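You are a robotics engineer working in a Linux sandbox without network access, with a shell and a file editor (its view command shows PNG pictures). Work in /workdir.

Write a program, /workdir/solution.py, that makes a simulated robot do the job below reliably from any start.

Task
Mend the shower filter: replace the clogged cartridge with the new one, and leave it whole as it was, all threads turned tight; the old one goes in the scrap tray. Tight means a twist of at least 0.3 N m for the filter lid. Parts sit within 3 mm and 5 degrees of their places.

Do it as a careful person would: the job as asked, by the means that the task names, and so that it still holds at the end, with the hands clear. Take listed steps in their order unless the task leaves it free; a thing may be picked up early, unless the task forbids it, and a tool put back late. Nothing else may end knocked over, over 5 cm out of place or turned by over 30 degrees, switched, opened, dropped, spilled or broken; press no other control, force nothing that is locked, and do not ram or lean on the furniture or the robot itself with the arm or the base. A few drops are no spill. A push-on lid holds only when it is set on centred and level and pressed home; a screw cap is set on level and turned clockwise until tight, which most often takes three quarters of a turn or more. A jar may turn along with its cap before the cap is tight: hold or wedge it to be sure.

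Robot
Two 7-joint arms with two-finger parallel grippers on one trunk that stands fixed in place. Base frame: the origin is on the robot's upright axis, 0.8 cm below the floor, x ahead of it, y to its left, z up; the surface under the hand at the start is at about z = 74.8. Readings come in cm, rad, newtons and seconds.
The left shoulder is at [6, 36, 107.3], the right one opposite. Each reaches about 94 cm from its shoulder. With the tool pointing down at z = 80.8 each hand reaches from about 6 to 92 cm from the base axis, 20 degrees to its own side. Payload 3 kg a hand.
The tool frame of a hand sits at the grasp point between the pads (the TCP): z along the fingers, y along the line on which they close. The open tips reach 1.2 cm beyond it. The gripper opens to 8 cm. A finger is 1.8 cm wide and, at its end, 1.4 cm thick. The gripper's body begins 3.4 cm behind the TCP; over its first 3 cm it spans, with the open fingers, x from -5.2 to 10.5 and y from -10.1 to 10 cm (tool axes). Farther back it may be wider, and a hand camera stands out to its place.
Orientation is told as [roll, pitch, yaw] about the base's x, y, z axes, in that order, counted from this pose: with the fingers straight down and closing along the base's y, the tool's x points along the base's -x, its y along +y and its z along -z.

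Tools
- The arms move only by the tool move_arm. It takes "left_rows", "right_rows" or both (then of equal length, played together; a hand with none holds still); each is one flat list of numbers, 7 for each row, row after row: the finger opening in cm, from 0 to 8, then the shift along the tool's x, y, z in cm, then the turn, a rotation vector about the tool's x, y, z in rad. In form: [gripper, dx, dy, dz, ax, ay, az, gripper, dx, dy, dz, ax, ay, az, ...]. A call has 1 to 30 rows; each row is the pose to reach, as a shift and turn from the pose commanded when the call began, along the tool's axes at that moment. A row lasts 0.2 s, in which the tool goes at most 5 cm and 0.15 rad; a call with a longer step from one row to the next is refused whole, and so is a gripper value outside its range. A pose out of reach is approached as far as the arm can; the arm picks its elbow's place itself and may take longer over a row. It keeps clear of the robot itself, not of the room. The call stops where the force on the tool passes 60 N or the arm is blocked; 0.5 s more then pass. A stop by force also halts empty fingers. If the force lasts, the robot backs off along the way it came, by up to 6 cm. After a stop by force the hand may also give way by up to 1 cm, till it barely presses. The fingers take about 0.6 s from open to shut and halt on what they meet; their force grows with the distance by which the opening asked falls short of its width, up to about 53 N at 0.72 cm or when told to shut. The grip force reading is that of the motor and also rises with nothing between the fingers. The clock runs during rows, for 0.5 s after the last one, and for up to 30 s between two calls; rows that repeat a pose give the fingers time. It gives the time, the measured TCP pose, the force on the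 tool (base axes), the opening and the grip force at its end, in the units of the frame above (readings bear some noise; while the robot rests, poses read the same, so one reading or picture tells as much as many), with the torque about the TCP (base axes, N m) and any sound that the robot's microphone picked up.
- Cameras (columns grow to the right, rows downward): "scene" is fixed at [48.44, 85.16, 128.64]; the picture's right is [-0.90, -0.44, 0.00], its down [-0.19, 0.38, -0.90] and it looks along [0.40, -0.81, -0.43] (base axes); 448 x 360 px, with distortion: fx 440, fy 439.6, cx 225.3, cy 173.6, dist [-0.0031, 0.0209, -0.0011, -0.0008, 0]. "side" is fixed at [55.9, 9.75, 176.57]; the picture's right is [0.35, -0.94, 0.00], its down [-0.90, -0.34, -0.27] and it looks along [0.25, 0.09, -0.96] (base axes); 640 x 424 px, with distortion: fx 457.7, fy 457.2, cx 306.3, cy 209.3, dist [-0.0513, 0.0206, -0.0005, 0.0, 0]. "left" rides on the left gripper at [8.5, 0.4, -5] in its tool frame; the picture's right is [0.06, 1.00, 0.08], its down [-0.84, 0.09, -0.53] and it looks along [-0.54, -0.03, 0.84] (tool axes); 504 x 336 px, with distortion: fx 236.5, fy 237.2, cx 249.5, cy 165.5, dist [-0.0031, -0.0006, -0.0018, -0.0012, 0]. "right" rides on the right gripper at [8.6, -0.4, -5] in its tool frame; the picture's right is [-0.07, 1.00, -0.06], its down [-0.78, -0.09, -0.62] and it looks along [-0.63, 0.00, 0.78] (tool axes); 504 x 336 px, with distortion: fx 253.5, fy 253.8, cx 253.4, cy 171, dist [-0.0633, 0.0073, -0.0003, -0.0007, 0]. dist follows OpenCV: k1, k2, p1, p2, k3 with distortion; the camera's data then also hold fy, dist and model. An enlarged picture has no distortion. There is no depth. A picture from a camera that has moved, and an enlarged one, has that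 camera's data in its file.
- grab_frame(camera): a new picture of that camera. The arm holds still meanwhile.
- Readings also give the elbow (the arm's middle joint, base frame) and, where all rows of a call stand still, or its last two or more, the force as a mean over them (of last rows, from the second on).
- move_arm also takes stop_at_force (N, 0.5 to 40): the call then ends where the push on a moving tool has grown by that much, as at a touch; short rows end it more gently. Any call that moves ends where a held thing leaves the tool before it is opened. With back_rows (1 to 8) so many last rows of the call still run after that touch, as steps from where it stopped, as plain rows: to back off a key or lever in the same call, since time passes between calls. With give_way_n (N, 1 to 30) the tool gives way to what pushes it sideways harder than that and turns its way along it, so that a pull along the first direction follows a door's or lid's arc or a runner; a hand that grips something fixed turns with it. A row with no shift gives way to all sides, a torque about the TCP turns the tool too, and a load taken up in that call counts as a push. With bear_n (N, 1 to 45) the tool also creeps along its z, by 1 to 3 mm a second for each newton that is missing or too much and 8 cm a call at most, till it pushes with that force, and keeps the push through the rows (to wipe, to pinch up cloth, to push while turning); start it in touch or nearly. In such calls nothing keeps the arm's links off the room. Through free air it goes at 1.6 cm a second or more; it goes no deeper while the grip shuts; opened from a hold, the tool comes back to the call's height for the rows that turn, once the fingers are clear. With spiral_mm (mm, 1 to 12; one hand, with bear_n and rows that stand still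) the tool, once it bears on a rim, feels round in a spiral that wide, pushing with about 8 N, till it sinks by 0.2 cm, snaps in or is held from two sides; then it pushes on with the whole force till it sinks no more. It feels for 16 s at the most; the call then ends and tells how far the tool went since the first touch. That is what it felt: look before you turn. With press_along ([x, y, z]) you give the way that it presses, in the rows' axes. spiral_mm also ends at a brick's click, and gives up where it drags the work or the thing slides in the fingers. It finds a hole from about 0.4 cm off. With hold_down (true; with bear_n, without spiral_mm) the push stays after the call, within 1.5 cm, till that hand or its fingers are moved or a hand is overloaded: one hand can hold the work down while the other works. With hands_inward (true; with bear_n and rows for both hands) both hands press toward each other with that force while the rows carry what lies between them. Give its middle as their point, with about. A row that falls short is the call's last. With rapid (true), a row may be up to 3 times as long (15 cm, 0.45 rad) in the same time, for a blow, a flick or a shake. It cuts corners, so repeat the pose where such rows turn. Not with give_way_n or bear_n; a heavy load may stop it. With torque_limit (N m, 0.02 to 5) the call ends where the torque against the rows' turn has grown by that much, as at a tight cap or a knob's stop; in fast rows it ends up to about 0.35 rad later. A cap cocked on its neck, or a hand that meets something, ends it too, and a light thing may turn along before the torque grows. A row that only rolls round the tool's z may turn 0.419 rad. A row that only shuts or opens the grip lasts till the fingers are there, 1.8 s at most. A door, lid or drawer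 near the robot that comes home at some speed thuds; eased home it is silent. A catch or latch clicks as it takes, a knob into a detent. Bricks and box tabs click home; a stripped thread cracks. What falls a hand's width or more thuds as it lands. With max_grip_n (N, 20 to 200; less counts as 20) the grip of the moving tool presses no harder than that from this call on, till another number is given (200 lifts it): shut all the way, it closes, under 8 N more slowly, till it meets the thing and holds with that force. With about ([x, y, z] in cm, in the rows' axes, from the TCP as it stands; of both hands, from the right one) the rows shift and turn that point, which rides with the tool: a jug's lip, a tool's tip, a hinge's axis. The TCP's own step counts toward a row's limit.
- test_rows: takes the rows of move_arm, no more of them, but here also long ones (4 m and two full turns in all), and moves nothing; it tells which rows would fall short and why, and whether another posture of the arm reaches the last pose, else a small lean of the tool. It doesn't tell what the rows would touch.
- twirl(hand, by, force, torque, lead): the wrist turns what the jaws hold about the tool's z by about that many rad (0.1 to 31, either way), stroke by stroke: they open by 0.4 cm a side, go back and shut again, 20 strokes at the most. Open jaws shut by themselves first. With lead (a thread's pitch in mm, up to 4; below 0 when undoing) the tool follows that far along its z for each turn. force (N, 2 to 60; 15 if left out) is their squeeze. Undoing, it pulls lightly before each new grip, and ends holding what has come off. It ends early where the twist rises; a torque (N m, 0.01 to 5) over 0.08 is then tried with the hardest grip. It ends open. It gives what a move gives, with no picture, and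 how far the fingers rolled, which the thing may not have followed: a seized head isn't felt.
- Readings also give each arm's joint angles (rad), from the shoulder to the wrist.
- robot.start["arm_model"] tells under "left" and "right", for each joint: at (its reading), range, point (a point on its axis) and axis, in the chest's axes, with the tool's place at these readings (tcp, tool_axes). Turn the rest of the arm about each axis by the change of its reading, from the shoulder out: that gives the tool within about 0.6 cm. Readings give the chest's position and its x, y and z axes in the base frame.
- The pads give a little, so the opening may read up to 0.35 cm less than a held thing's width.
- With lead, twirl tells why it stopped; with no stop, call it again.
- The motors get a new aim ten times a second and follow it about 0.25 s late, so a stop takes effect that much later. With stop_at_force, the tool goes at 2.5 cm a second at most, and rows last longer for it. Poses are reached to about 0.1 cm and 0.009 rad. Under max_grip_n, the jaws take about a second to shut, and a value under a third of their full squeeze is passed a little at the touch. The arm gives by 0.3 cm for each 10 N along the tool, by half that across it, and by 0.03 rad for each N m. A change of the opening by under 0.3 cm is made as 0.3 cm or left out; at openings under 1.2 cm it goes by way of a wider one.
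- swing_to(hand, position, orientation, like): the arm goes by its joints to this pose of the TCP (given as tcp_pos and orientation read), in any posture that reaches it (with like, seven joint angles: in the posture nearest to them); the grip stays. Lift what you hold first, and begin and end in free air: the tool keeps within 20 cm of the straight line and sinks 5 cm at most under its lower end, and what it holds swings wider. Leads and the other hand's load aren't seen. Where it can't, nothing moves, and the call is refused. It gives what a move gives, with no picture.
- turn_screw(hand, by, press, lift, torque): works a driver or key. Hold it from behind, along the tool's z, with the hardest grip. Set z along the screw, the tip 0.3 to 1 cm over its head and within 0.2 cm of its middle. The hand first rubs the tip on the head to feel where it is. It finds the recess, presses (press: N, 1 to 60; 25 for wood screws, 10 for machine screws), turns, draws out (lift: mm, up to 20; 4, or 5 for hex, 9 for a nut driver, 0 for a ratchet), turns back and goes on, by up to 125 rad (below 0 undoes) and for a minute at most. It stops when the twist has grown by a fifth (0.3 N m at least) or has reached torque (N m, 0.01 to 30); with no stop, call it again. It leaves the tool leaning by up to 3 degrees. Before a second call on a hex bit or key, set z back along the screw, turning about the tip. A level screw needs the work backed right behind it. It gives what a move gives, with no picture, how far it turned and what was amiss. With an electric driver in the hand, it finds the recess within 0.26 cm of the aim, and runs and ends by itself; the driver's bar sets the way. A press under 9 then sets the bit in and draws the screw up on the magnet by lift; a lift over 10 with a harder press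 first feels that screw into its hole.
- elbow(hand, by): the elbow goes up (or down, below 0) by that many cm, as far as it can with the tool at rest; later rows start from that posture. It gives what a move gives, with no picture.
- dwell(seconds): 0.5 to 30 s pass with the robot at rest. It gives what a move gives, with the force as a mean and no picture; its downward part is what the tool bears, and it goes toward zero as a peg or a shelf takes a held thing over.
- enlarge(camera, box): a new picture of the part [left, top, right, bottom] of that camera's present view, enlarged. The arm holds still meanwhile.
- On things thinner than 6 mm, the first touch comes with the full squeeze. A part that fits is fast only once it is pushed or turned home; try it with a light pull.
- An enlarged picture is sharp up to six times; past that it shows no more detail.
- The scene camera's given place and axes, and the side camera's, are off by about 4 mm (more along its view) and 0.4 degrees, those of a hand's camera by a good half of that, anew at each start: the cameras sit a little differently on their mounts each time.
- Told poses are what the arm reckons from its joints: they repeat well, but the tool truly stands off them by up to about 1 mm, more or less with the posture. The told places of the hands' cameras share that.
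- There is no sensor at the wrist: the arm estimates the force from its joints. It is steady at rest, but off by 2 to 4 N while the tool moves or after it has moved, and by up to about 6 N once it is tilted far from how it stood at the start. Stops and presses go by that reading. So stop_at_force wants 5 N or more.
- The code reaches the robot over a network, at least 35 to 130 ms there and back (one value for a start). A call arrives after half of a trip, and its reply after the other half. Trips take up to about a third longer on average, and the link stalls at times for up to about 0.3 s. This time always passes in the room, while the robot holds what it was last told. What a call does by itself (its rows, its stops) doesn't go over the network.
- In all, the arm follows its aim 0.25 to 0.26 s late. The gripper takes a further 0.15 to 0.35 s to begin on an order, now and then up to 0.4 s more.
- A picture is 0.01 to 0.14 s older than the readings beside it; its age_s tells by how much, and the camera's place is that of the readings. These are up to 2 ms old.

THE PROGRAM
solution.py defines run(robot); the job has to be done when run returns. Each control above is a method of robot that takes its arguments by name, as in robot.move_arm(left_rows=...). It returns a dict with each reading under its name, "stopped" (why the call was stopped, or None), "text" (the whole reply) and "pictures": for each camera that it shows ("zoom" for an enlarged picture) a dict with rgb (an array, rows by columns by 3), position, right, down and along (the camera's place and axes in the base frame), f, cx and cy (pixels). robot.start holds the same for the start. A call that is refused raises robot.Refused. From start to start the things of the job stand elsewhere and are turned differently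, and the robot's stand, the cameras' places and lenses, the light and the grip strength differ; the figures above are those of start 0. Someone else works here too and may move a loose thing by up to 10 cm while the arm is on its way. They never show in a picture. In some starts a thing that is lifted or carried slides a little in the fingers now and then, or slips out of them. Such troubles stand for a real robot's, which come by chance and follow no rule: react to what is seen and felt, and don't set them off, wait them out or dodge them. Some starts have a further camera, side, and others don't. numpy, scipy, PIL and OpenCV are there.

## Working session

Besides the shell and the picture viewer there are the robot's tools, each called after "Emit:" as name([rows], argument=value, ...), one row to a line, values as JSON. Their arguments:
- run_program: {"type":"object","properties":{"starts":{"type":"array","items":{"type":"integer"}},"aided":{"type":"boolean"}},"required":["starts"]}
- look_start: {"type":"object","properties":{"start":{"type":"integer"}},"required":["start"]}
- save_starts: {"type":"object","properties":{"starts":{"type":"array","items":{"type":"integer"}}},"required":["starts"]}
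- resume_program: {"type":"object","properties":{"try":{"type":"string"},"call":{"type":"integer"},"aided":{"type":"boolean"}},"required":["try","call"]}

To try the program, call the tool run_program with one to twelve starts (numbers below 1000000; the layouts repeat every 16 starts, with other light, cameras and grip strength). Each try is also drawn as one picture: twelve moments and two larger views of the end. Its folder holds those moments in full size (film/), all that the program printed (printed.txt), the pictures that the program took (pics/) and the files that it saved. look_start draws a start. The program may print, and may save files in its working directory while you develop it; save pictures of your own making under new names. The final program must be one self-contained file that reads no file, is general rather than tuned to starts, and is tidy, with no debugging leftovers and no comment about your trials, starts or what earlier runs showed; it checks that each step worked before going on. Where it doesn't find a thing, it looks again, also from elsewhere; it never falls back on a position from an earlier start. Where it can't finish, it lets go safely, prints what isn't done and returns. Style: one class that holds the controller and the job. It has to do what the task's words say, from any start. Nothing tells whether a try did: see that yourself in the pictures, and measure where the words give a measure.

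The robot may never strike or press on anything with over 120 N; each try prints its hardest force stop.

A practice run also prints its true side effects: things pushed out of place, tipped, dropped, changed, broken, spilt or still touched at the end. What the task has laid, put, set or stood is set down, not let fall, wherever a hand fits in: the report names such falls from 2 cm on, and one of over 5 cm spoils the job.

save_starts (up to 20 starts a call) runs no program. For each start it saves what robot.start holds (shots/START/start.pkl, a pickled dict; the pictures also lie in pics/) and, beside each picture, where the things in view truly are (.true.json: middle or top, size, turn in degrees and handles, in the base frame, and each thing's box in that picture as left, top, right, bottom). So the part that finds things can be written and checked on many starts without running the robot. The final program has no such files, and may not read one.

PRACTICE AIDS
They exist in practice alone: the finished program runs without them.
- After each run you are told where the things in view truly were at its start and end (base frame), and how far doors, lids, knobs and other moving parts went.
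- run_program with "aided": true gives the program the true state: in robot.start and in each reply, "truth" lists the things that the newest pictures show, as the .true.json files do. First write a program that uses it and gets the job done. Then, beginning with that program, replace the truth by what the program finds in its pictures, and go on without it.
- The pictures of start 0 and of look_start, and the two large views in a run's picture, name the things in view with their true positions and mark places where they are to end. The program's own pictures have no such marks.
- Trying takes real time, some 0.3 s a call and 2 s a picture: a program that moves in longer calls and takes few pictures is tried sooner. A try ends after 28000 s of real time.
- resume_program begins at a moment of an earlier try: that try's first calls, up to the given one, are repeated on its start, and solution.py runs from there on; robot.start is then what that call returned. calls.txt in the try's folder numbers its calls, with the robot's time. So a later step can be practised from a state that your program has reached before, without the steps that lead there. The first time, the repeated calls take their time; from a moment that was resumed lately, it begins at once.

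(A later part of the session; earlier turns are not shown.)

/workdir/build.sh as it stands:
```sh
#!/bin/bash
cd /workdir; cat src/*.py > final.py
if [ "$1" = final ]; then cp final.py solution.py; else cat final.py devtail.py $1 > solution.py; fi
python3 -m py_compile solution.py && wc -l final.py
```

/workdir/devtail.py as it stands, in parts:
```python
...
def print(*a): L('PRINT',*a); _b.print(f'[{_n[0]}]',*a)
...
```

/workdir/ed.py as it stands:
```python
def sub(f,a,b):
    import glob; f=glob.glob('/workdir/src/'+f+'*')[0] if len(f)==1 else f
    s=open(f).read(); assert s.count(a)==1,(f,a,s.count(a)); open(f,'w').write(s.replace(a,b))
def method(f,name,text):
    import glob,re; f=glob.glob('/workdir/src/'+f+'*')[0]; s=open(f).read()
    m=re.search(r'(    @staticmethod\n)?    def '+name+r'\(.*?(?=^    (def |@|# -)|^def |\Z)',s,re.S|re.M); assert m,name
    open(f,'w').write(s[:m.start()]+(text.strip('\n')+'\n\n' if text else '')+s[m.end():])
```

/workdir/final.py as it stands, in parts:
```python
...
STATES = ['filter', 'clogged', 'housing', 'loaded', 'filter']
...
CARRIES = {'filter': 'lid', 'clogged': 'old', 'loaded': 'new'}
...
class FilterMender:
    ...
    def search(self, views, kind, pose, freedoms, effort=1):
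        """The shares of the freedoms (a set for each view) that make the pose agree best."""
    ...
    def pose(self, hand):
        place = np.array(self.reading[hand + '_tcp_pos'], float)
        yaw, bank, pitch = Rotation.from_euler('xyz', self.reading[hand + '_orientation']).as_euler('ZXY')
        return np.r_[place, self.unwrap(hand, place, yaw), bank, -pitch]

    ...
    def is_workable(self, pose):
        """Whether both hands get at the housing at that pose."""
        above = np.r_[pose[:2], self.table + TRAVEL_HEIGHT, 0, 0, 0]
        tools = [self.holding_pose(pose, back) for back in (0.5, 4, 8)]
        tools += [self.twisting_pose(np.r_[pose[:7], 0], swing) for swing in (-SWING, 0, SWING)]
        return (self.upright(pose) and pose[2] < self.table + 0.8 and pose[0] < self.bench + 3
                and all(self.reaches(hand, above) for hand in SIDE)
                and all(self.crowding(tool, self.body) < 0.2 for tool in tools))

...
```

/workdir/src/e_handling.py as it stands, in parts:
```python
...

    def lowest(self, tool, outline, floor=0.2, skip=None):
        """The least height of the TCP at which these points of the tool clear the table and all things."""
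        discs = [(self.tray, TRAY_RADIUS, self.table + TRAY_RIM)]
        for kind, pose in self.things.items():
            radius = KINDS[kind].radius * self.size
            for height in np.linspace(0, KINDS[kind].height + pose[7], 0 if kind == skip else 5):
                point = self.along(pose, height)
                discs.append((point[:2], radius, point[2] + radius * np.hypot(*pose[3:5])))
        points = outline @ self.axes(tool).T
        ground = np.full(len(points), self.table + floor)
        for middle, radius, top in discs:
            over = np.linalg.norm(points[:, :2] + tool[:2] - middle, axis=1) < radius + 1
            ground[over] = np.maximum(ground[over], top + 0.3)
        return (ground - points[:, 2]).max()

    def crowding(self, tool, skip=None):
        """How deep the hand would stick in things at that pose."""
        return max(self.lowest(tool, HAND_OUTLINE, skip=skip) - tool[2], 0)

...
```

Emit:
run_program(starts=[200,201,202,203,204,205,206,207,208,209,210,211])

```text
start 200: the program ran to its end; ended at 1156 s after 542 calls; force stops 0; side effects: none; picture: runs/061_start200/film.png
truly, at the start (base frame, cm): new cartridge middle [81.4, 13.1, 78.9], turned 65.0 degrees; filter lid middle [80.6, -5.6, 83.4], turned -91.0 degrees; scrap tray top [82.7, -21.6, 74.9], turned 85.0 degrees; scrap tray middle [82.7, -21.6, 76.0], turned 85.0 degrees
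truly, at the end (base frame, cm): new cartridge middle [80.9, -5.4, 79.6], turned 58.0 degrees; filter lid middle [80.7, -5.3, 83.4], turned -133.0 degrees; clogged cartridge middle [82.8, -21.2, 79.2], turned -165.0 degrees; scrap tray top [82.8, -21.6, 74.9], turned 85.0 degrees; scrap tray middle [82.8, -21.6, 76.0], turned 85.0 degrees; filter housing middle [80.7, -5.3, 78.2], turned -159.0 degrees
Setback: the filter has slipped out.
Setback: the filter is not where it was.
The filter is mended.

start 201: the program ran to its end; ended at 1092 s after 493 calls; force stops 0; side effects: none; picture: runs/061_start201/film.png
truly, at the start (base frame, cm): new cartridge middle [81.7, 11.7, 79.1], turned -171.0 degrees; filter lid middle [82.8, -11.8, 84.0], turned -101.0 degrees; scrap tray top [83.7, -25.8, 74.8], turned 88.0 degrees; filter housing middle [82.8, -11.8, 78.4], turned -101.0 degrees; scrap tray middle [83.7, -25.8, 76.0], turned 88.0 degrees
truly, at the end (base frame, cm): new cartridge middle [82.9, -11.5, 79.9], turned 151.0 degrees; filter lid middle [83.0, -11.5, 84.0], turned -133.0 degrees; clogged cartridge middle [83.1, -25.4, 79.5], turned -118.0 degrees; scrap tray top [83.7, -25.8, 74.8], turned 88.0 degrees; scrap tray middle [83.7, -25.8, 76.0], turned 88.0 degrees; filter housing middle [83.0, -11.5, 78.4], turned -136.0 degrees; shower filter kit board middle [85.5, -9.1, 73.8], turned -90.0 degrees
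The filter is mended.

start 202: the program ran to its end; ended at 987 s after 453 calls; force stops 0; side effects: none; picture: runs/061_start202/film.png
truly, at the start (base frame, cm): new cartridge middle [77.6, 28.0, 80.5], turned 4.0 degrees; filter lid middle [79.0, 11.5, 85.6], turned -82.0 degrees; scrap tray top [82.5, -7.3, 76.1], turned -100.0 degrees; filter housing middle [79.0, 11.5, 79.8], turned -82.0 degrees; scrap tray middle [82.5, -7.3, 77.2], turned -100.0 degrees; shower filter kit board middle [81.8, 9.1, 75.1], turned -87.0 degrees
truly, at the end (base frame, cm): new cartridge middle [79.2, 11.2, 81.4], turned -5.0 degrees; filter lid middle [79.1, 11.3, 85.6], turned -54.0 degrees; clogged cartridge middle [82.5, -7.2, 80.9], turned -98.0 degrees; scrap tray top [82.5, -7.3, 76.1], turned -100.0 degrees; filter housing middle [79.1, 11.3, 79.8], turned -91.0 degrees; shower filter kit board middle [81.8, 9.1, 75.1], turned -87.0 degrees; scrap tray middle [82.5, -7.3, 77.2], turned -100.0 degrees
The filter is mended.

start 203: the program ran to its end; ended at 959 s after 455 calls; force stops 0; side effects: none; picture: runs/061_start203/film.png
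truly, at the start (base frame, cm): new cartridge middle [76.8, 33.8, 80.1], turned 164.0 degrees; filter lid middle [78.4, 13.7, 85.2], turned -12.0 degrees; scrap tray top [84.0, -6.3, 75.6], turned 91.0 degrees; scrap tray middle [84.0, -6.3, 76.8], turned 91.0 degrees
truly, at the end (base frame, cm): new cartridge middle [78.4, 13.5, 80.9], turned 161.0 degrees; filter lid middle [78.4, 13.6, 85.1], turned -50.0 degrees; clogged cartridge middle [83.9, -6.0, 80.5], turned -92.0 degrees; scrap tray top [84.0, -6.3, 75.6], turned 91.0 degrees; filter housing middle [78.4, 13.6, 79.3], turned -72.0 degrees; shower filter kit board middle [81.6, 12.5, 74.6], turned -84.0 degrees; scrap tray middle [84.0, -6.3, 76.8], turned 91.0 degrees
The filter is mended.

start 204: the program ran to its end; ended at 1143 s after 522 calls; force stops 1, the hardest at 60 N; side effects: none; picture: runs/061_start204/film.png
truly, at the start (base frame, cm): new cartridge middle [77.1, 31.0, 80.8], turned 141.0 degrees; filter lid middle [79.7, 14.2, 85.8], turned -74.0 degrees; scrap tray top [83.2, -5.8, 76.4], turned 100.0 degrees; filter housing middle [79.7, 14.2, 80.1], turned -74.0 degrees; scrap tray middle [83.2, -5.8, 77.5], turned 100.0 degrees
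truly, at the end (base frame, cm): new cartridge middle [79.7, 14.2, 81.6], turned 144.0 degrees; filter lid middle [79.7, 14.1, 85.8], turned -63.0 degrees; clogged cartridge middle [83.4, -5.5, 81.2], turned -89.0 degrees; scrap tray top [83.2, -5.8, 76.4], turned 100.0 degrees; filter housing middle [79.7, 14.1, 80.1], turned -69.0 degrees; shower filter kit board middle [82.0, 11.6, 75.5], turned -85.0 degrees; scrap tray middle [83.2, -5.8, 77.5], turned 100.0 degrees
Setback: the filter is not to be seen in the hand.
While setting down: the filter is not to be seen in the hand.
The filter is mended.

start 205: the program ran to its end; ended at 1411 s after 657 calls; force stops 0; side effects: none; picture: runs/061_start205/film.png
truly, at the start (base frame, cm): new cartridge middle [80.1, 28.1, 80.6], turned -60.0 degrees; filter lid middle [79.2, 7.4, 85.8], turned -95.0 degrees; scrap tray top [81.4, -11.7, 76.1], turned 91.0 degrees
truly, at the end (base frame, cm): new cartridge middle [79.5, 7.7, 81.5], turned -68.0 degrees; filter lid middle [79.4, 7.7, 85.8], turned -52.0 degrees; clogged cartridge middle [81.5, -11.5, 81.0], turned -90.0 degrees; scrap tray top [81.4, -11.7, 76.1], turned 91.0 degrees; filter housing middle [79.4, 7.7, 79.9], turned -98.0 degrees; scrap tray middle [81.4, -11.7, 77.2], turned 91.0 degrees; shower filter kit board middle [82.1, 6.5, 75.1], turned -89.0 degrees
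Setback: the lid has slipped out.
Setback: the lid is not where it was.
Setback: the filter has slid to the fingertips.
Setback: the filter has slipped out.
The filter is mended.

start 206: the program ran to its end; ended at 1127 s after 550 calls; force stops 0; side effects: none; picture: runs/061_start206/film.png
truly, at the start (base frame, cm): new cartridge middle [75.0, 29.7, 79.5], turned 92.0 degrees; filter lid middle [77.9, 11.1, 84.3], turned -71.0 degrees; scrap tray top [81.5, -5.4, 75.3], turned 99.0 degrees; filter housing middle [77.9, 11.1, 78.8], turned -71.0 degrees; scrap tray middle [81.5, -5.4, 76.5], turned 99.0 degrees
truly, at the end (base frame, cm): new cartridge middle [78.0, 11.1, 80.3], turned 90.0 degrees; filter lid middle [78.0, 11.1, 84.3], turned -112.0 degrees; clogged cartridge middle [81.3, -5.4, 79.9], turned -85.0 degrees; scrap tray top [81.5, -5.4, 75.3], turned 99.0 degrees; filter housing middle [78.0, 11.1, 78.8], turned -71.0 degrees; shower filter kit board middle [81.2, 10.4, 74.3], turned -85.0 degrees; scrap tray middle [81.5, -5.4, 76.5], turned 99.0 degrees
The filter is mended.

start 207: the program ran to its end; ended at 999 s after 452 calls; force stops 0; side effects: none; picture: runs/061_start207/film.png
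truly, at the start (base frame, cm): new cartridge middle [79.7, 21.4, 80.2], turned -60.0 degrees; filter lid middle [78.8, -2.4, 85.2], turned 175.0 degrees; scrap tray top [81.2, -18.9, 76.1], turned 95.0 degrees; scrap tray middle [81.2, -18.9, 77.2], turned 95.0 degrees
truly, at the end (base frame, cm): new cartridge middle [79.0, -2.6, 81.0], turned -86.0 degrees; filter lid middle [78.9, -2.6, 84.9], turned -126.0 degrees; clogged cartridge middle [81.3, -18.8, 80.6], turned -110.0 degrees; scrap tray top [81.2, -18.9, 76.1], turned 95.0 degrees; scrap tray middle [81.2, -18.9, 77.2], turned 95.0 degrees; filter housing middle [78.9, -2.6, 79.6], turned -135.0 degrees
The filter is mended.

start 208: the program ran to its end; ended at 981 s after 471 calls; force stops 0; side effects: none; picture: runs/061_start208/film.png
truly, at the start (base frame, cm): new cartridge middle [74.9, 33.3, 80.8], turned -83.0 degrees; filter lid middle [78.9, 15.1, 86.1], turned -121.0 degrees; scrap tray top [82.0, -5.0, 76.4], turned 97.0 degrees
truly, at the end (base frame, cm): new cartridge middle [78.9, 15.1, 81.6], turned -86.0 degrees; filter lid middle [79.1, 15.1, 85.8], turned -64.0 degrees; clogged cartridge middle [82.5, -4.5, 81.2], turned -90.0 degrees; scrap tray top [82.0, -5.0, 76.4], turned 97.0 degrees; filter housing middle [79.1, 15.1, 80.1], turned -75.0 degrees; shower filter kit board middle [81.0, 12.8, 75.4], turned -83.0 degrees; scrap tray middle [82.0, -5.0, 77.6], turned 97.0 degrees
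The filter is mended.

start 209: the program ran to its end; ended at 1164 s after 515 calls; force stops 0; side effects: filter housing was pushed out of place; picture: runs/061_start209/film.png
truly, at the start (base frame, cm): new cartridge middle [77.6, 34.0, 80.0], turned 126.0 degrees; filter lid middle [80.3, 11.2, 85.1], turned 141.0 degrees; scrap tray top [82.5, -8.2, 75.7], turned 93.0 degrees; scrap tray middle [82.5, -8.2, 76.8], turned 93.0 degrees
truly, at the end (base frame, cm): new cartridge middle [60.0, 17.8, 79.6], turned 126.0 degrees; filter lid middle [61.5, 3.0, 77.0], turned -179.0 degrees; clogged cartridge middle [82.3, -8.0, 80.4], turned -118.0 degrees; scrap tray top [82.5, -8.2, 75.7], turned 93.0 degrees; filter housing middle [59.9, 17.9, 78.1], turned -90.0 degrees; shower filter kit board middle [82.5, 10.3, 74.8], turned -87.0 degrees; scrap tray middle [82.5, -8.2, 76.8], turned 93.0 degrees
Setback: the lid is not where it was.
Setback: the lid has slipped out.
Setback: the lid has slipped out.
Setback: there is no room to work on the housing.
Setback: there is no room to work on the housing.
Setback: there is no room to work on the housing.
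Setback: there is no room to work on the housing.
Setback: there is no room to work on the housing.
Setback: there is no room to work on the housing.
Setback: there is no room to work on the housing.
Setback: there is no room to work on the housing.
Setback: there is no room to work on the housing.
Not done: screwing the lid tight, putting the filter back.

start 210: the program ran to its end; ended at 1432 s after 635 calls; force stops 0; side effects: none; picture: runs/061_start210/film.png
truly, at the start (base frame, cm): new cartridge middle [82.5, 22.1, 80.6], turned -123.0 degrees; filter lid middle [80.1, 5.9, 85.3], turned -106.0 degrees; scrap tray top [84.3, -12.0, 76.5], turned 87.0 degrees
truly, at the end (base frame, cm): new cartridge middle [80.0, 5.9, 81.4], turned -129.0 degrees; filter lid middle [80.0, 5.9, 85.3], turned 62.0 degrees; clogged cartridge middle [84.6, -11.7, 81.0], turned -127.0 degrees; scrap tray top [84.3, -12.0, 76.5], turned 87.0 degrees; filter housing middle [80.0, 5.9, 79.9], turned -116.0 degrees; scrap tray middle [84.3, -12.0, 77.7], turned 87.0 degrees
Setback: the lid is not to be seen in the hand.
The filter is mended.

start 211: the program ran to its end; ended at 1129 s after 518 calls; force stops 0; side effects: none; picture: runs/061_start211/film.png
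truly, at the start (base frame, cm): new cartridge middle [77.5, 32.2, 79.8], turned -42.0 degrees; filter lid middle [80.3, 14.0, 84.2], turned -85.0 degrees; scrap tray top [84.3, -2.3, 75.9], turned 97.0 degrees
truly, at the end (base frame, cm): new cartridge middle [80.5, 14.0, 80.5], turned -48.0 degrees; filter lid middle [80.5, 14.0, 84.2], turned -89.0 degrees; clogged cartridge middle [84.1, -2.0, 80.1], turned -120.0 degrees; scrap tray top [84.3, -2.3, 75.9], turned 97.0 degrees; filter housing middle [80.5, 14.0, 79.1], turned -91.0 degrees; shower filter kit board middle [82.7, 13.7, 74.9], turned -84.0 degrees
The filter is mended.
```

View /workdir/runs/061_start209/film.png

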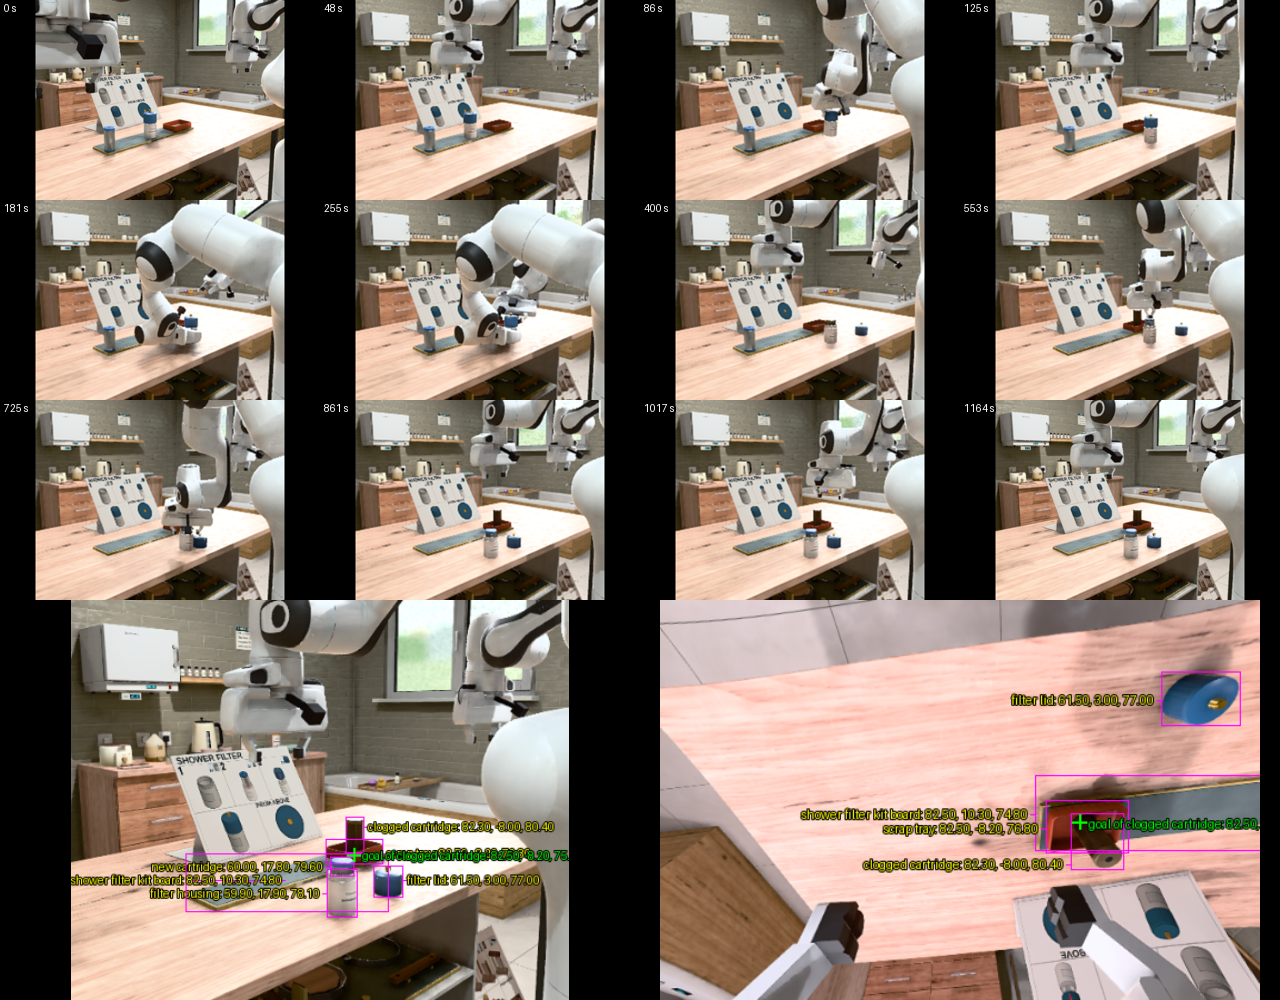

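```bash
cd /workdir; ls runs/061_start204 runs/061_start204/pics | head -40 | tr '\n' ' '; echo; sed -n 28,62p runs/061_start204/calls.txt | cut -c1-170; grep -n -i "60 N\|passes\|force on" runs/061_start204/calls.txt | head -3 | cut -c1-250
```

```text
runs/061_start204: calls.txt film film.png pics printed.txt solution.py  runs/061_start204/pics: 000_left.json 000_left.png 000_right.json 000_right.png 000_scene.json 000_scene.png 000_side.json 000_side.png 006_right.json 006_right.png 007_left.json 007_left.png 011_left.json 011_left.png 014_left.json 014_left.png 017_left.json 017_left.png 020_left.json 020_left.png 024_right.json 024_right.png 034_left.json 034_left.png 037_left.json 037_left.png 041_left.json 041_left.png 044_left.json 044_left.png 046_left.json 
28 76.3 s grab_frame
29 78.3 s move_arm
30 79.5 s move_arm
31 79.6 s grab_frame
32 84.7 s move_arm
33 84.8 s grab_frame
34 86.2 s move_arm
35 86.3 s grab_frame
36 87.7 s move_arm
37 89.2 s move_arm
38 90.6 s move_arm
39 92.0 s move_arm
40 95.4 s move_arm
41 97.4 s move_arm
42 99.4 s move_arm
43 99.5 s grab_frame
44 99.6 s grab_frame
45 105.9 s move_arm
46 109.9 s move_arm
47 110.0 s grab_frame
48 115.1 s move_arm
49 115.2 s grab_frame
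50 125.4 s move_arm
51 125.5 s grab_frame
52 130.5 s move_arm
53 130.6 s grab_frame
54 136.1 s move_arm
55 139.2 s move_arm
56 139.3 s grab_frame
57 144.8 s move_arm
58 146.4 s move_arm
59 146.4 s grab_frame
60 151.9 s move_arm
61 153.6 s move_arm
62 153.7 s grab_frame
```

```bash
cd /workdir && python3 - <<'E'
from ed import *
sub('e',"def lowest(self, tool, outline, floor=0.2, skip=None):","def lowest(self, tool, outline, floor=0.2, skip=()):")
sub('e',"0 if kind == skip else 5","0 if kind in skip else 5")
sub('e','''    def crowding(self, tool, skip=None):
        """How deep the hand would stick in things at that pose."""''','''    def crowding(self, tool, *skip):
        """How deep the hand would stick in things at that pose, other than those named."""''')
sub('f','''        """Whether both hands get at the housing at that pose."""
''','''        """Whether both hands get at the housing at that pose, once the next part is on it."""
        part = CARRIES.get(STATES[self.stage + 1])
''')
sub('f',"self.crowding(tool, self.body) < 0.2","self.crowding(tool, self.body, part) < 0.2")
E
grep -n "settle()\|is_workable\|work_spot()" src/*.py | cut -c1-110; ./build.sh; grep -n "grab_frame" runs/061_start204/calls.txt | awk '{printf "%s ",$1}' | sed 's/[0-9]*://g' | cut -c1-500
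```

```text
src/f_twohands.py:12:    def is_workable(self, pose):
src/f_twohands.py:24:        if not self.is_workable(self.things[self.body]):
src/f_twohands.py:25:            spot = self.work_spot()
src/f_twohands.py:31:            if self.is_free(spot) and self.is_workable(np.r_[spot, self.table, UP, self.s
src/f_twohands.py:36:        self.settle()
src/g_job.py:7:            spot = self.work_spot()
src/g_job.py:17:        self.settle()
src/g_job.py:64:            self.settle()
src/g_job.py:68:        binds = self.things['loaded'][7] > 1.2 and self.is_workable(self.things['loaded'])
src/g_job.py:76:            self.settle()
1226 final.py
5 6 9 11 13 15 18 25 28 31 33 35 43 44 47 49 51 53 56 59 62 65 69 72 75 81 188 191 193 197 202 203 211 242 245 247 251 256 257 260 264 267 270 273 280 281 287 324 326 333 354 357 360 363 369 370 377 497 499 506 509 512 514 519 520 
```

Emit:
run_program(starts=[204,209,210,205], aided=true)

```text
start 204: the program ran to its end; ended at 1125 s after 497 calls; force stops 0; side effects: none; picture: runs/062_start204/film.png
truly, at the start (base frame, cm): new cartridge middle [77.1, 31.0, 80.8], turned 141.0 degrees; filter lid middle [79.7, 14.2, 85.8], turned -74.0 degrees; scrap tray top [83.2, -5.8, 76.4], turned 100.0 degrees; filter housing middle [79.7, 14.2, 80.1], turned -74.0 degrees; scrap tray middle [83.2, -5.8, 77.5], turned 100.0 degrees
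truly, at the end (base frame, cm): new cartridge middle [79.8, 14.2, 81.6], turned 142.0 degrees; filter lid middle [79.7, 14.2, 85.8], turned -52.0 degrees; clogged cartridge middle [83.3, -5.5, 81.2], turned -95.0 degrees; scrap tray top [83.2, -5.8, 76.4], turned 100.0 degrees; filter housing middle [79.7, 14.2, 80.1], turned -71.0 degrees; shower filter kit board middle [82.0, 11.6, 75.5], turned -85.0 degrees; scrap tray middle [83.2, -5.8, 77.5], turned 100.0 degrees
[176] Setback: the lid has slipped out.
[326] Setback: the lid is not where it was.
[497] The filter is mended.

start 209: the program ran to its end; ended at 954 s after 466 calls; force stops 0; side effects: none; picture: runs/062_start209/film.png
truly, at the start (base frame, cm): new cartridge middle [77.6, 34.0, 80.0], turned 126.0 degrees; filter lid middle [80.3, 11.2, 85.1], turned 141.0 degrees; scrap tray top [82.5, -8.2, 75.7], turned 93.0 degrees; scrap tray middle [82.5, -8.2, 76.8], turned 93.0 degrees
truly, at the end (base frame, cm): new cartridge middle [80.5, 11.0, 80.8], turned 118.0 degrees; filter lid middle [80.4, 11.1, 84.9], turned -87.0 degrees; clogged cartridge middle [82.3, -8.1, 80.4], turned -118.0 degrees; scrap tray top [82.5, -8.2, 75.7], turned 93.0 degrees; filter housing middle [80.4, 11.1, 79.3], turned -108.0 degrees; shower filter kit board middle [82.5, 10.3, 74.8], turned -87.0 degrees; scrap tray middle [82.5, -8.2, 76.8], turned 93.0 degrees
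[466] The filter is mended.

start 210: the program ran to its end; ended at 1229 s after 556 calls; force stops 0; side effects: none; picture: runs/062_start210/film.png
truly, at the start (base frame, cm): new cartridge middle [82.5, 22.1, 80.6], turned -123.0 degrees; filter lid middle [80.1, 5.9, 85.3], turned -106.0 degrees; scrap tray top [84.3, -12.0, 76.5], turned 87.0 degrees
truly, at the end (base frame, cm): new cartridge middle [80.1, 6.0, 81.4], turned -136.0 degrees; filter lid middle [80.1, 6.0, 85.3], turned -74.0 degrees; clogged cartridge middle [84.4, -11.6, 81.0], turned -122.0 degrees; scrap tray top [84.3, -12.0, 76.5], turned 87.0 degrees; filter housing middle [80.1, 6.0, 79.9], turned -114.0 degrees; scrap tray middle [84.3, -12.0, 77.7], turned 87.0 degrees
[291] Setback: the new cartridge has slid to the fingertips.
[333] Setback: the new cartridge has slid to the fingertips.
[342] While setting down: something is in the way under the new cartridge.
[556] The filter is mended.

start 205: the program ran to its end; ended at 1286 s after 594 calls; force stops 0; side effects: none; picture: runs/062_start205/film.png
truly, at the start (base frame, cm): new cartridge middle [80.1, 28.1, 80.6], turned -60.0 degrees; filter lid middle [79.2, 7.4, 85.8], turned -95.0 degrees; scrap tray top [81.4, -11.7, 76.1], turned 91.0 degrees
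truly, at the end (base frame, cm): new cartridge middle [79.4, 7.6, 81.6], turned -68.0 degrees; filter lid middle [79.4, 7.7, 85.8], turned -105.0 degrees; clogged cartridge middle [81.7, -11.8, 81.0], turned -103.0 degrees; scrap tray top [81.4, -11.7, 76.1], turned 91.0 degrees; filter housing middle [79.4, 7.7, 79.9], turned -114.0 degrees; scrap tray middle [81.4, -11.7, 77.2], turned 91.0 degrees; shower filter kit board middle [82.1, 6.5, 75.1], turned -89.0 degrees
[32] Setback: the filter has slipped out.
[383] Setback: the lid is not where it was.
[594] The filter is mended.
```

```bash
cd /workdir && python3 - <<'E'
import glob,cv2,numpy as np
def pics(run):
    calls=[l.split() for l in open(f'runs/{run}/calls.txt') if 'grab_frame' in l]
    f=sorted(glob.glob(f'runs/{run}/pics/*.png')); f=[x for x in f if '/000_' not in x]
    return {int(c[0]):(x,c[1]) for c,x in zip(calls,f)}
a=pics('061_start204'); b=pics('061_start210')
print({k:v[1] for k,v in b.items() if k>150})
cv2.imwrite('v/a.png',np.hstack([cv2.imread(a[k][0]) for k in (31,33,35)]))
E
cat runs/061_start204/printed.txt; grep -h "F \[" runs/062*/log.txt | python3 -c "
import sys,re,numpy as np
R=[(np.linalg.norm(eval(re.search(r'F (\[.*?\])',l)[1])),l.strip()[:110]) for l in sys.stdin if l.strip().startswith('#')]
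for r in sorted(R)[-4:]: print(r[1])"
```

```text
{211: '470.5', 214: '474.8', 216: '476.9', 220: '490.7', 227: '505.9', 228: '506.1', 231: '519.7', 233: '524.9', 236: '537.8', 238: '543.0', 241: '556.0', 243: '561.2', 246: '569.6', 249: '578.5', 254: '585.6', 257: '596.1', 266: '613.0', 267: '613.2', 270: '625.5', 272: '630.7', 275: '642.6', 277: '647.9', 280: '660.3', 282: '665.5', 285: '674.2', 288: '683.4', 289: '683.7', 294: '690.6', 296: '695.1', 305: '713.1', 306: '713.3', 309: '725.8', 311: '731.0', 314: '742.9', 316: '748.1', 319: '760.0', 321: '765.2', 324: '773.9', 327: '780.2', 330: '783.7', 333: '787.3', 335: '789.8', 340: '797.0', 341: '797.3', 348: '818.5', 382: '898.1', 385: '903.2', 387: '905.2', 391: '919.3', 396: '928.0', 397: '928.2', 400: '935.2', 404: '943.2', 407: '947.2', 410: '950.6', 413: '959.0', 420: '974.7', 421: '975.0', 425: '981.5', 448: '1013.8', 451: '1017.5', 454: '1020.7', 457: '1027.7', 478: '1064.1', 479: '1064.3', 486: '1085.5', 610: '1383.6', 612: '1385.6', 619: '1407.7', 622: '1411.5', 625: '1415.1', 627: '1419.4', 632: '1426.3', 633: '1426.5'}
Setback: the filter is not to be seen in the hand.
While setting down: the filter is not to be seen in the hand.
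The filter is mended.
#283 t562.1 r n1 [66.39, -0.17, 85.53] [0.0, -0.001, 0.536] F [-6.9, 3.9, 47.8] tw -0.04 o 0.0
#377 t808.6 r n1 [67.07, -8.02, 85.95] [0.002, -0.002, 0.427] F [-7.1, 2.6, 47.9] tw 0.01 o 0.0
#377 t785.1 r n1 [62.96, -3.92, 86.41] [0.002, 0.0, 0.51] F [-5.2, -0.4, 48.5] tw 0.00 o 0.0
#319 t696.1 l n1 [65.08, 0.0, 86.37] [-0.002, -0.005, -0.548] F [-3.0, -0.9, 49.7] tw 0.02 o 0.0
```

View /workdir/v/a.png

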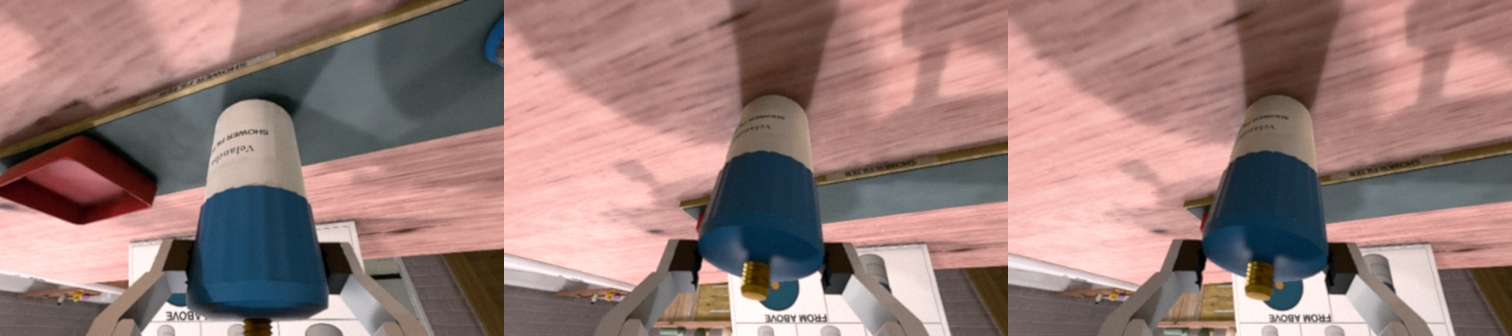

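```bash
cd /workdir && cat > pc.py <<'E'
import glob,cv2,sys,numpy as np
run=sys.argv[1]
calls=[l.split() for l in open(f'runs/{run}/calls.txt') if 'grab_frame' in l]
f=sorted((x for x in glob.glob(f'runs/{run}/pics/*.png') if '/000_' not in x),key=lambda x:int(x.split('/')[-1].split('_')[0]))
a={int(c[0]):x for c,x in zip(calls,f)}
ims=[cv2.putText(cv2.resize(cv2.imread(a[int(k)]),(378,252)),k,(5,20),0,0.7,(0,255,0),2) for k in sys.argv[2:]]
ims+=[ims[0]*0]*(-len(ims)%4)
cv2.imwrite('v/a.png',np.vstack([np.hstack(ims[i:i+4]) for i in range(0,len(ims),4)]))
E
python3 pc.py 061_start210 211 214 216 220 249 254 257 288 294 296 333 335; awk 'NR>333&&NR<356{printf "%s:%.1f ",$1,$2-p}{p=$2}' runs/061_start204/calls.txt
```

```text
334:2.2 335:0.8 336:3.6 337:1.3 338:0.8 339:0.8 340:0.8 341:0.8 342:0.8 343:0.8 344:0.8 345:0.8 346:0.8 347:0.8 348:1.2 349:1.2 350:1.9 351:3.3 352:3.3 353:3.6 354:0.1 355:0.9 
```

View /workdir/v/a.png

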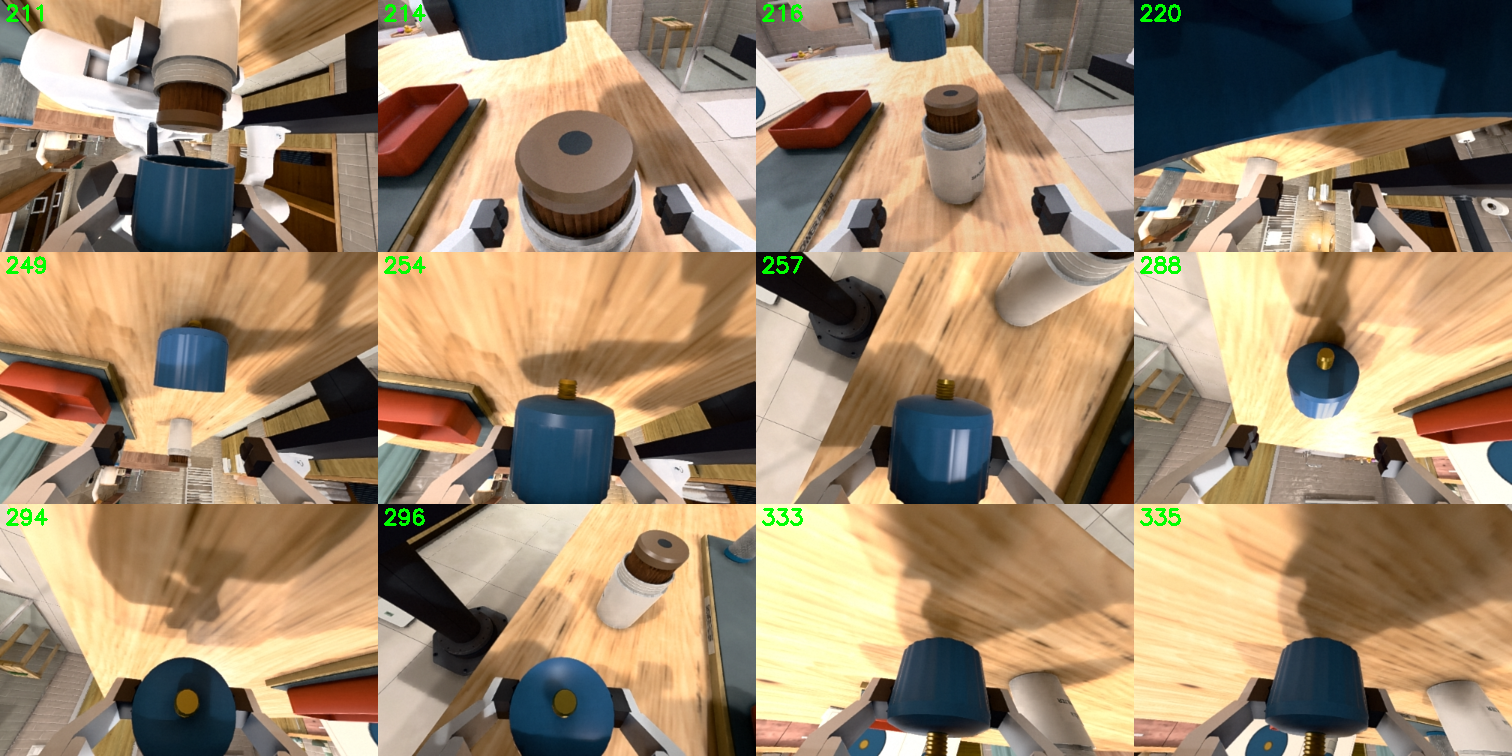

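```bash
cd /workdir; ls *hook* h_* 2>/dev/null | head; cat > hook_show.py <<'E'
def run(robot):
    print(robot.start['stopped'], {k:robot.start[k] for k in robot.start if k.endswith(('_tcp_pos','_force','_opening'))})
E
./build.sh hook_show.py; tail -2 runs/061_start209/calls.txt; grep -h "= get_ready" runs/062_start209/log.txt | cut -c1-260; grep -h "= stock" runs/062_start209/log.txt | cut -c1-200; awk '$2>855 && $2<868' runs/061_start209/calls.txt
```

```text
hook_cling.py
hook_drop.py
hook_peel.py
hook_unw.py
hook_work.py
1226 final.py
514 1159.5 s grab_frame
515 1164.5 s move_arm
= get_ready {'right': '[-0.02 -0.09 0.07 0.08 0.08 -0.51]', 'left': '[-0.23 0.03 -0.32 0.05 -0.65 0.17]'} table 74.12 size 0.975 [66.18 -0.11 74.08 0.00 0.00 1.00 0.98 0.35] truth@64 [66.2, -0.1] foot 74.2 tilt 0 yaw -101.0 | part@64 foot 81.1 yaw 141.0 [4.4, 
= stock filter {'filter': '[80.27 11.22 74.68 0.00 0.00 1.00 1.01 0.00]', 'new': '[77.49 33.84 74.62 0.00 0.00 1.00 0.97 0.00]'} [82.25 -8.04] {'new cartridge': ([77.6, 34.0, 80.0], 0), 'filter lid': 
415 861.2 s move_arm
416 865.1 s move_arm
417 865.2 s grab_frame
```

Emit:
resume_program(try="061_start204", call=349)

```text
start 204: the program ran to its end; ended at 765 s after 0 calls; force stops 1, the hardest at 60 N; side effects: filter housing was pushed out of place; picture: runs/063_start204/film.png
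truly, at the start (base frame, cm): new cartridge middle [77.1, 31.0, 80.8], turned 141.0 degrees; filter lid middle [79.7, 14.2, 85.8], turned -74.0 degrees; scrap tray top [83.2, -5.8, 76.4], turned 100.0 degrees; filter housing middle [79.7, 14.2, 80.1], turned -74.0 degrees; scrap tray middle [83.2, -5.8, 77.5], turned 100.0 degrees
truly, at the end (base frame, cm): new cartridge middle [65.9, 0.8, 80.4], turned 149.0 degrees; filter lid middle [64.1, -20.9, 77.7], turned 139.0 degrees; clogged cartridge middle [83.4, -5.5, 81.2], turned -89.0 degrees; scrap tray top [83.2, -5.8, 76.4], turned 100.0 degrees; filter housing middle [65.8, 0.8, 78.9], turned -65.0 degrees; scrap tray middle [83.2, -5.8, 77.5], turned 100.0 degrees; shower filter kit board middle [82.0, 11.6, 75.5], turned -85.0 degrees
[0] None {'left_tcp_pos': [65.88, 0.86, 89.69], 'left_force': [0.1, -1.1, -0.9], 'left_opening': 0.0, 'left_finger_force': 27.9, 'right_tcp_pos': [61.99, -30.98, 105.99], 'right_force': [0.3, 2.0, 2.1], 'right_opening': 8.0, 'right_finger_force': 0.0}
```

Emit:
resume_program(try="061_start204", call=347)

```text
start 204: the program ran to its end; ended at 763 s after 0 calls; force stops 1, the hardest at 60 N; side effects: filter housing was pushed out of place; filter new is still touched; picture: runs/064_start204/film.png
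truly, at the start (base frame, cm): new cartridge middle [77.1, 31.0, 80.8], turned 141.0 degrees; filter lid middle [79.7, 14.2, 85.8], turned -74.0 degrees; scrap tray top [83.2, -5.8, 76.4], turned 100.0 degrees; filter housing middle [79.7, 14.2, 80.1], turned -74.0 degrees; scrap tray middle [83.2, -5.8, 77.5], turned 100.0 degrees
truly, at the end (base frame, cm): new cartridge middle [66.0, 0.8, 80.4], turned 150.0 degrees; filter lid middle [64.1, -20.9, 77.7], turned 139.0 degrees; clogged cartridge middle [83.4, -5.5, 81.2], turned -89.0 degrees; scrap tray top [83.2, -5.8, 76.4], turned 100.0 degrees; filter housing middle [65.8, 0.8, 78.9], turned -65.0 degrees; scrap tray middle [83.2, -5.8, 77.5], turned 100.0 degrees; shower filter kit board middle [82.0, 11.6, 75.5], turned -85.0 degrees
[0] None {'left_tcp_pos': [65.89, 0.79, 86.35], 'left_force': [-3.3, 1.4, 47.5], 'left_opening': 0.0, 'left_finger_force': 27.9, 'right_tcp_pos': [61.88, -30.97, 106.06], 'right_force': [0.6, 2.1, 1.1], 'right_opening': 8.0, 'right_finger_force': 0.0}
```

```bash
cd /workdir && grep -A22 "> press_home" runs/062_start204/log.txt | grep "^ *#" | cut -c1-100 | tail -15
```

```text
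  #308 t686.7 l n15 [65.05, 0.05, 86.38] [0.002, 0.001, -0.541] F [0.0, -0.7, 0.0] tw -0.04 o 0.0 st
  #309 t688.0 l n5 [65.0, 0.08, 86.37] [0.002, 0.001, -0.541] F [-0.7, -0.9, -0.2] tw 0.01 o 0.0 sto
  #310 t688.8 l n1 [65.02, 0.06, 86.37] [0.002, 0.0, -0.55] F [-0.7, 0.9, 4.9] tw -0.07 o 0.0 
  #311 t689.6 l n1 [65.07, -0.01, 86.38] [0.0, 0.0, -0.55] F [-2.0, 2.4, 12.6] tw -0.01 o 0.0 
  #312 t690.5 l n1 [65.04, -0.01, 86.38] [-0.003, -0.005, -0.545] F [2.5, 0.3, 14.3] tw -0.10 o 0.0 
  #313 t691.3 l n1 [65.04, -0.01, 86.38] [-0.002, -0.003, -0.545] F [-2.1, -0.2, 20.8] tw -0.07 o 0.
  #314 t692.1 l n1 [65.04, -0.01, 86.38] [0.001, -0.003, -0.544] F [-2.3, -1.5, 25.0] tw -0.07 o 0.0
  #315 t692.9 l n1 [65.07, 0.0, 86.38] [-0.002, 0.0, -0.544] F [-5.9, 0.4, 30.6] tw -0.05 o 0.0 
  #316 t693.7 l n1 [65.06, 0.0, 86.37] [0.002, 0.0, -0.553] F [-6.0, -0.3, 35.1] tw -0.06 o 0.0 
  #317 t694.5 l n1 [65.07, 0.0, 86.37] [-0.002, -0.002, -0.548] F [-4.4, -0.8, 40.1] tw 0.03 o 0.0 
  #318 t695.3 l n1 [65.07, 0.0, 86.37] [-0.002, -0.003, -0.548] F [-4.1, -0.8, 45.2] tw 0.03 o 0.0 
  #319 t696.1 l n1 [65.08, 0.0, 86.37] [-0.002, -0.005, -0.548] F [-3.0, -0.9, 49.7] tw 0.02 o 0.0 
  #320 t697.3 l n3 [64.61, 0.63, 86.87] [0.004, 0.023, -0.539] F [0.3, -0.1, -0.2] tw 0.03 o 0.0 
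  #321 t698.5 l n3 [64.96, -0.03, 89.89] [-0.002, 0.0, -0.545] F [-0.6, 0.1, -0.2] tw 0.12 o 0.0 
  #322 t700.5 l n3 [65.0, 0.03, 89.89] [-0.002, 0.0, -0.55] F [1.3, -0.6, 0.4] tw 0.03 o 8.0 
```

Emit:
resume_program(try="061_start204", call=42)

```text
start 204: the program ran to its end; ended at 99 s after 0 calls; force stops 0; side effects: filter housing was pushed out of place; picture: runs/065_start204/film.png
truly, at the start (base frame, cm): new cartridge middle [77.1, 31.0, 80.8], turned 141.0 degrees; filter lid middle [79.7, 14.2, 85.8], turned -74.0 degrees; scrap tray top [83.2, -5.8, 76.4], turned 100.0 degrees; filter housing middle [79.7, 14.2, 80.1], turned -74.0 degrees; scrap tray middle [83.2, -5.8, 77.5], turned 100.0 degrees
truly, at the end (base frame, cm): new cartridge middle [77.1, 31.0, 80.8], turned 141.0 degrees; filter lid middle [66.3, 0.8, 84.6], turned -69.0 degrees; scrap tray top [83.2, -5.8, 76.4], turned 100.0 degrees; filter housing middle [66.3, 0.8, 78.9], turned -69.0 degrees; shower filter kit board middle [82.0, 11.6, 75.5], turned -85.0 degrees; scrap tray middle [83.2, -5.8, 77.5], turned 100.0 degrees
[0] None {'left_tcp_pos': [58.98, 16.95, 105.77], 'left_force': [-0.9, -0.8, -1.4], 'left_opening': 7.97, 'left_finger_force': 0.2, 'right_tcp_pos': [59.02, -17.06, 105.91], 'right_force': [-0.3, -0.5, 1.6], 'right_opening': 8.0, 'right_finger_force': 0.0}
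```

```bash
cd /workdir && awk '(NR>76&&NR<100)||(NR>176&&NR<334){printf "%s:%.1f%s ",$1,$2-p,($4~/grab/?"P":"")}{p=$2}' runs/061_start204/calls.txt
```

```text
77:5.4 78:0.8 79:5.4 80:1.8 81:0.1P 82:1.1 83:2.8 84:1.8 85:5.4 86:1.2 87:3.6 88:3.4 89:1.6 90:3.8 91:2.4 92:2.6 93:0.9 94:1.5 95:3.8 96:2.1 97:2.5 98:0.8 99:1.6 177:1.6 178:3.8 179:1.0 180:1.0 181:1.6 182:2.6 183:0.8 184:1.6 185:3.8 186:1.1 187:1.4 188:0.1P 189:2.6 190:1.4 191:0.1P 192:1.9 193:0.1P 194:5.5 195:3.8 196:4.4 197:0.2P 198:1.1 199:2.9 200:1.3 201:1.6 202:0.1P 203:0.1P 204:1.6 205:5.4 206:2.8 207:5.4 208:3.2 209:5.4 210:1.8 211:0.1P 212:1.7 213:2.9 214:1.8 215:5.3 216:1.2 217:2.4 218:2.8 219:2.5 220:1.0 221:1.0 222:5.2 223:1.0 224:0.9 225:4.5 226:1.0 227:1.0 228:4.4 229:1.0 230:1.0 231:5.1 232:1.0 233:1.0 234:4.4 235:1.0 236:1.0 237:4.4 238:1.0 239:1.2 240:1.0 241:1.0 242:0.1P 243:2.6 244:2.4 245:0.1P 246:1.9 247:0.1P 248:5.6 249:3.9 250:5.2 251:0.0P 252:1.2 253:4.2 254:1.4 255:1.9 256:0.1P 257:0.1P 258:1.6 259:4.2 260:0.1P 261:3.2 262:2.2 263:1.2 264:0.1P 265:1.0 266:2.6 267:0.1P 268:2.4 269:1.2 270:0.1P 271:5.5 272:3.2 273:0.1P 274:1.6 275:2.7 276:1.4 277:1.8 278:2.3 279:1.6 280:0.1P 281:0.2P 282:1.6 283:5.4 284:3.2 285:5.5 286:1.8 287:0.1P 288:1.0 289:2.8 290:2.3 291:5.4 292:1.4 293:2.6 294:1.8 295:1.0 296:1.0 297:4.4 298:0.9 299:4.4 300:1.0 301:4.4 302:1.0 303:1.0 304:4.4 305:1.0 306:4.4 307:1.0 308:4.4 309:1.0 310:4.4 311:1.0 312:4.4 313:1.0 314:1.0 315:1.2 316:1.0 317:4.4 318:1.0 319:4.4 320:1.1 321:2.3 322:1.8 323:1.6 324:0.1P 325:1.8 326:0.1P 327:5.6 328:3.8 329:5.4 330:1.4 331:3.2 332:1.4 333:0.1P 
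```

Emit:
resume_program(try="061_start204", call=315)

```text
start 204: the program ran to its end; ended at 711 s after 0 calls; force stops 0; side effects: filter housing tipped; filter housing was pushed out of place; picture: runs/066_start204/film.png
truly, at the start (base frame, cm): new cartridge middle [77.1, 31.0, 80.8], turned 141.0 degrees; filter lid middle [79.7, 14.2, 85.8], turned -74.0 degrees; scrap tray top [83.2, -5.8, 76.4], turned 100.0 degrees; filter housing middle [79.7, 14.2, 80.1], turned -74.0 degrees; scrap tray middle [83.2, -5.8, 77.5], turned 100.0 degrees
truly, at the end (base frame, cm): new cartridge middle [70.7, 5.7, 77.0], turned 164.0 degrees; filter lid middle [66.8, -15.5, 77.7], turned 144.0 degrees; clogged cartridge middle [63.9, -7.7, 77.6], turned -11.0 degrees; scrap tray top [83.2, -5.8, 76.4], turned 100.0 degrees; filter housing middle [64.2, -6.2, 77.7], turned -12.0 degrees; shower filter kit board middle [82.0, 11.6, 75.5], turned -85.0 degrees; scrap tray middle [83.2, -5.8, 77.5], turned 100.0 degrees
[0] None {'left_tcp_pos': [66.76, 1.24, 82.16], 'left_force': [0.0, 1.9, -11.5], 'left_opening': 0.0, 'left_finger_force': 41.4, 'right_tcp_pos': [67.45, 5.94, 85.55], 'right_force': [-1.6, -1.7, 11.0], 'right_opening': 0.0, 'right_finger_force': 41.9}
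```

```bash
cd /workdir && cat > hook_show.py <<'E'
def run(robot):
    print(robot.start['stopped'], [l[:200] for l in robot.start['text'].split('\n') if not l.startswith(('left_','right_','chest'))])
E
./build.sh hook_show.py
```

```text
1226 final.py
```

Emit:
resume_program(try="061_start204", call=347)

```text
start 204: the program ran to its end; ended at 763 s after 0 calls; force stops 0; side effects: filter housing was pushed out of place; filter new is still touched; picture: runs/067_start204/film.png
truly, at the start (base frame, cm): new cartridge middle [77.1, 31.0, 80.8], turned 141.0 degrees; filter lid middle [79.7, 14.2, 85.8], turned -74.0 degrees; scrap tray top [83.2, -5.8, 76.4], turned 100.0 degrees; filter housing middle [79.7, 14.2, 80.1], turned -74.0 degrees; scrap tray middle [83.2, -5.8, 77.5], turned 100.0 degrees
truly, at the end (base frame, cm): new cartridge middle [66.0, 0.8, 80.4], turned 150.0 degrees; filter lid middle [64.1, -20.9, 77.7], turned 139.0 degrees; clogged cartridge middle [83.4, -5.5, 81.2], turned -89.0 degrees; scrap tray top [83.2, -5.8, 76.4], turned 100.0 degrees; filter housing middle [65.8, 0.8, 78.9], turned -65.0 degrees; scrap tray middle [83.2, -5.8, 77.5], turned 100.0 degrees; shower filter kit board middle [82.0, 11.6, 75.5], turned -85.0 degrees
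[0] None ['t: 763.0', "left joints allow a turn about the tool's z of: [4.014, -2.443]", 'stops so far: 1, the hardest at 60 N']
```

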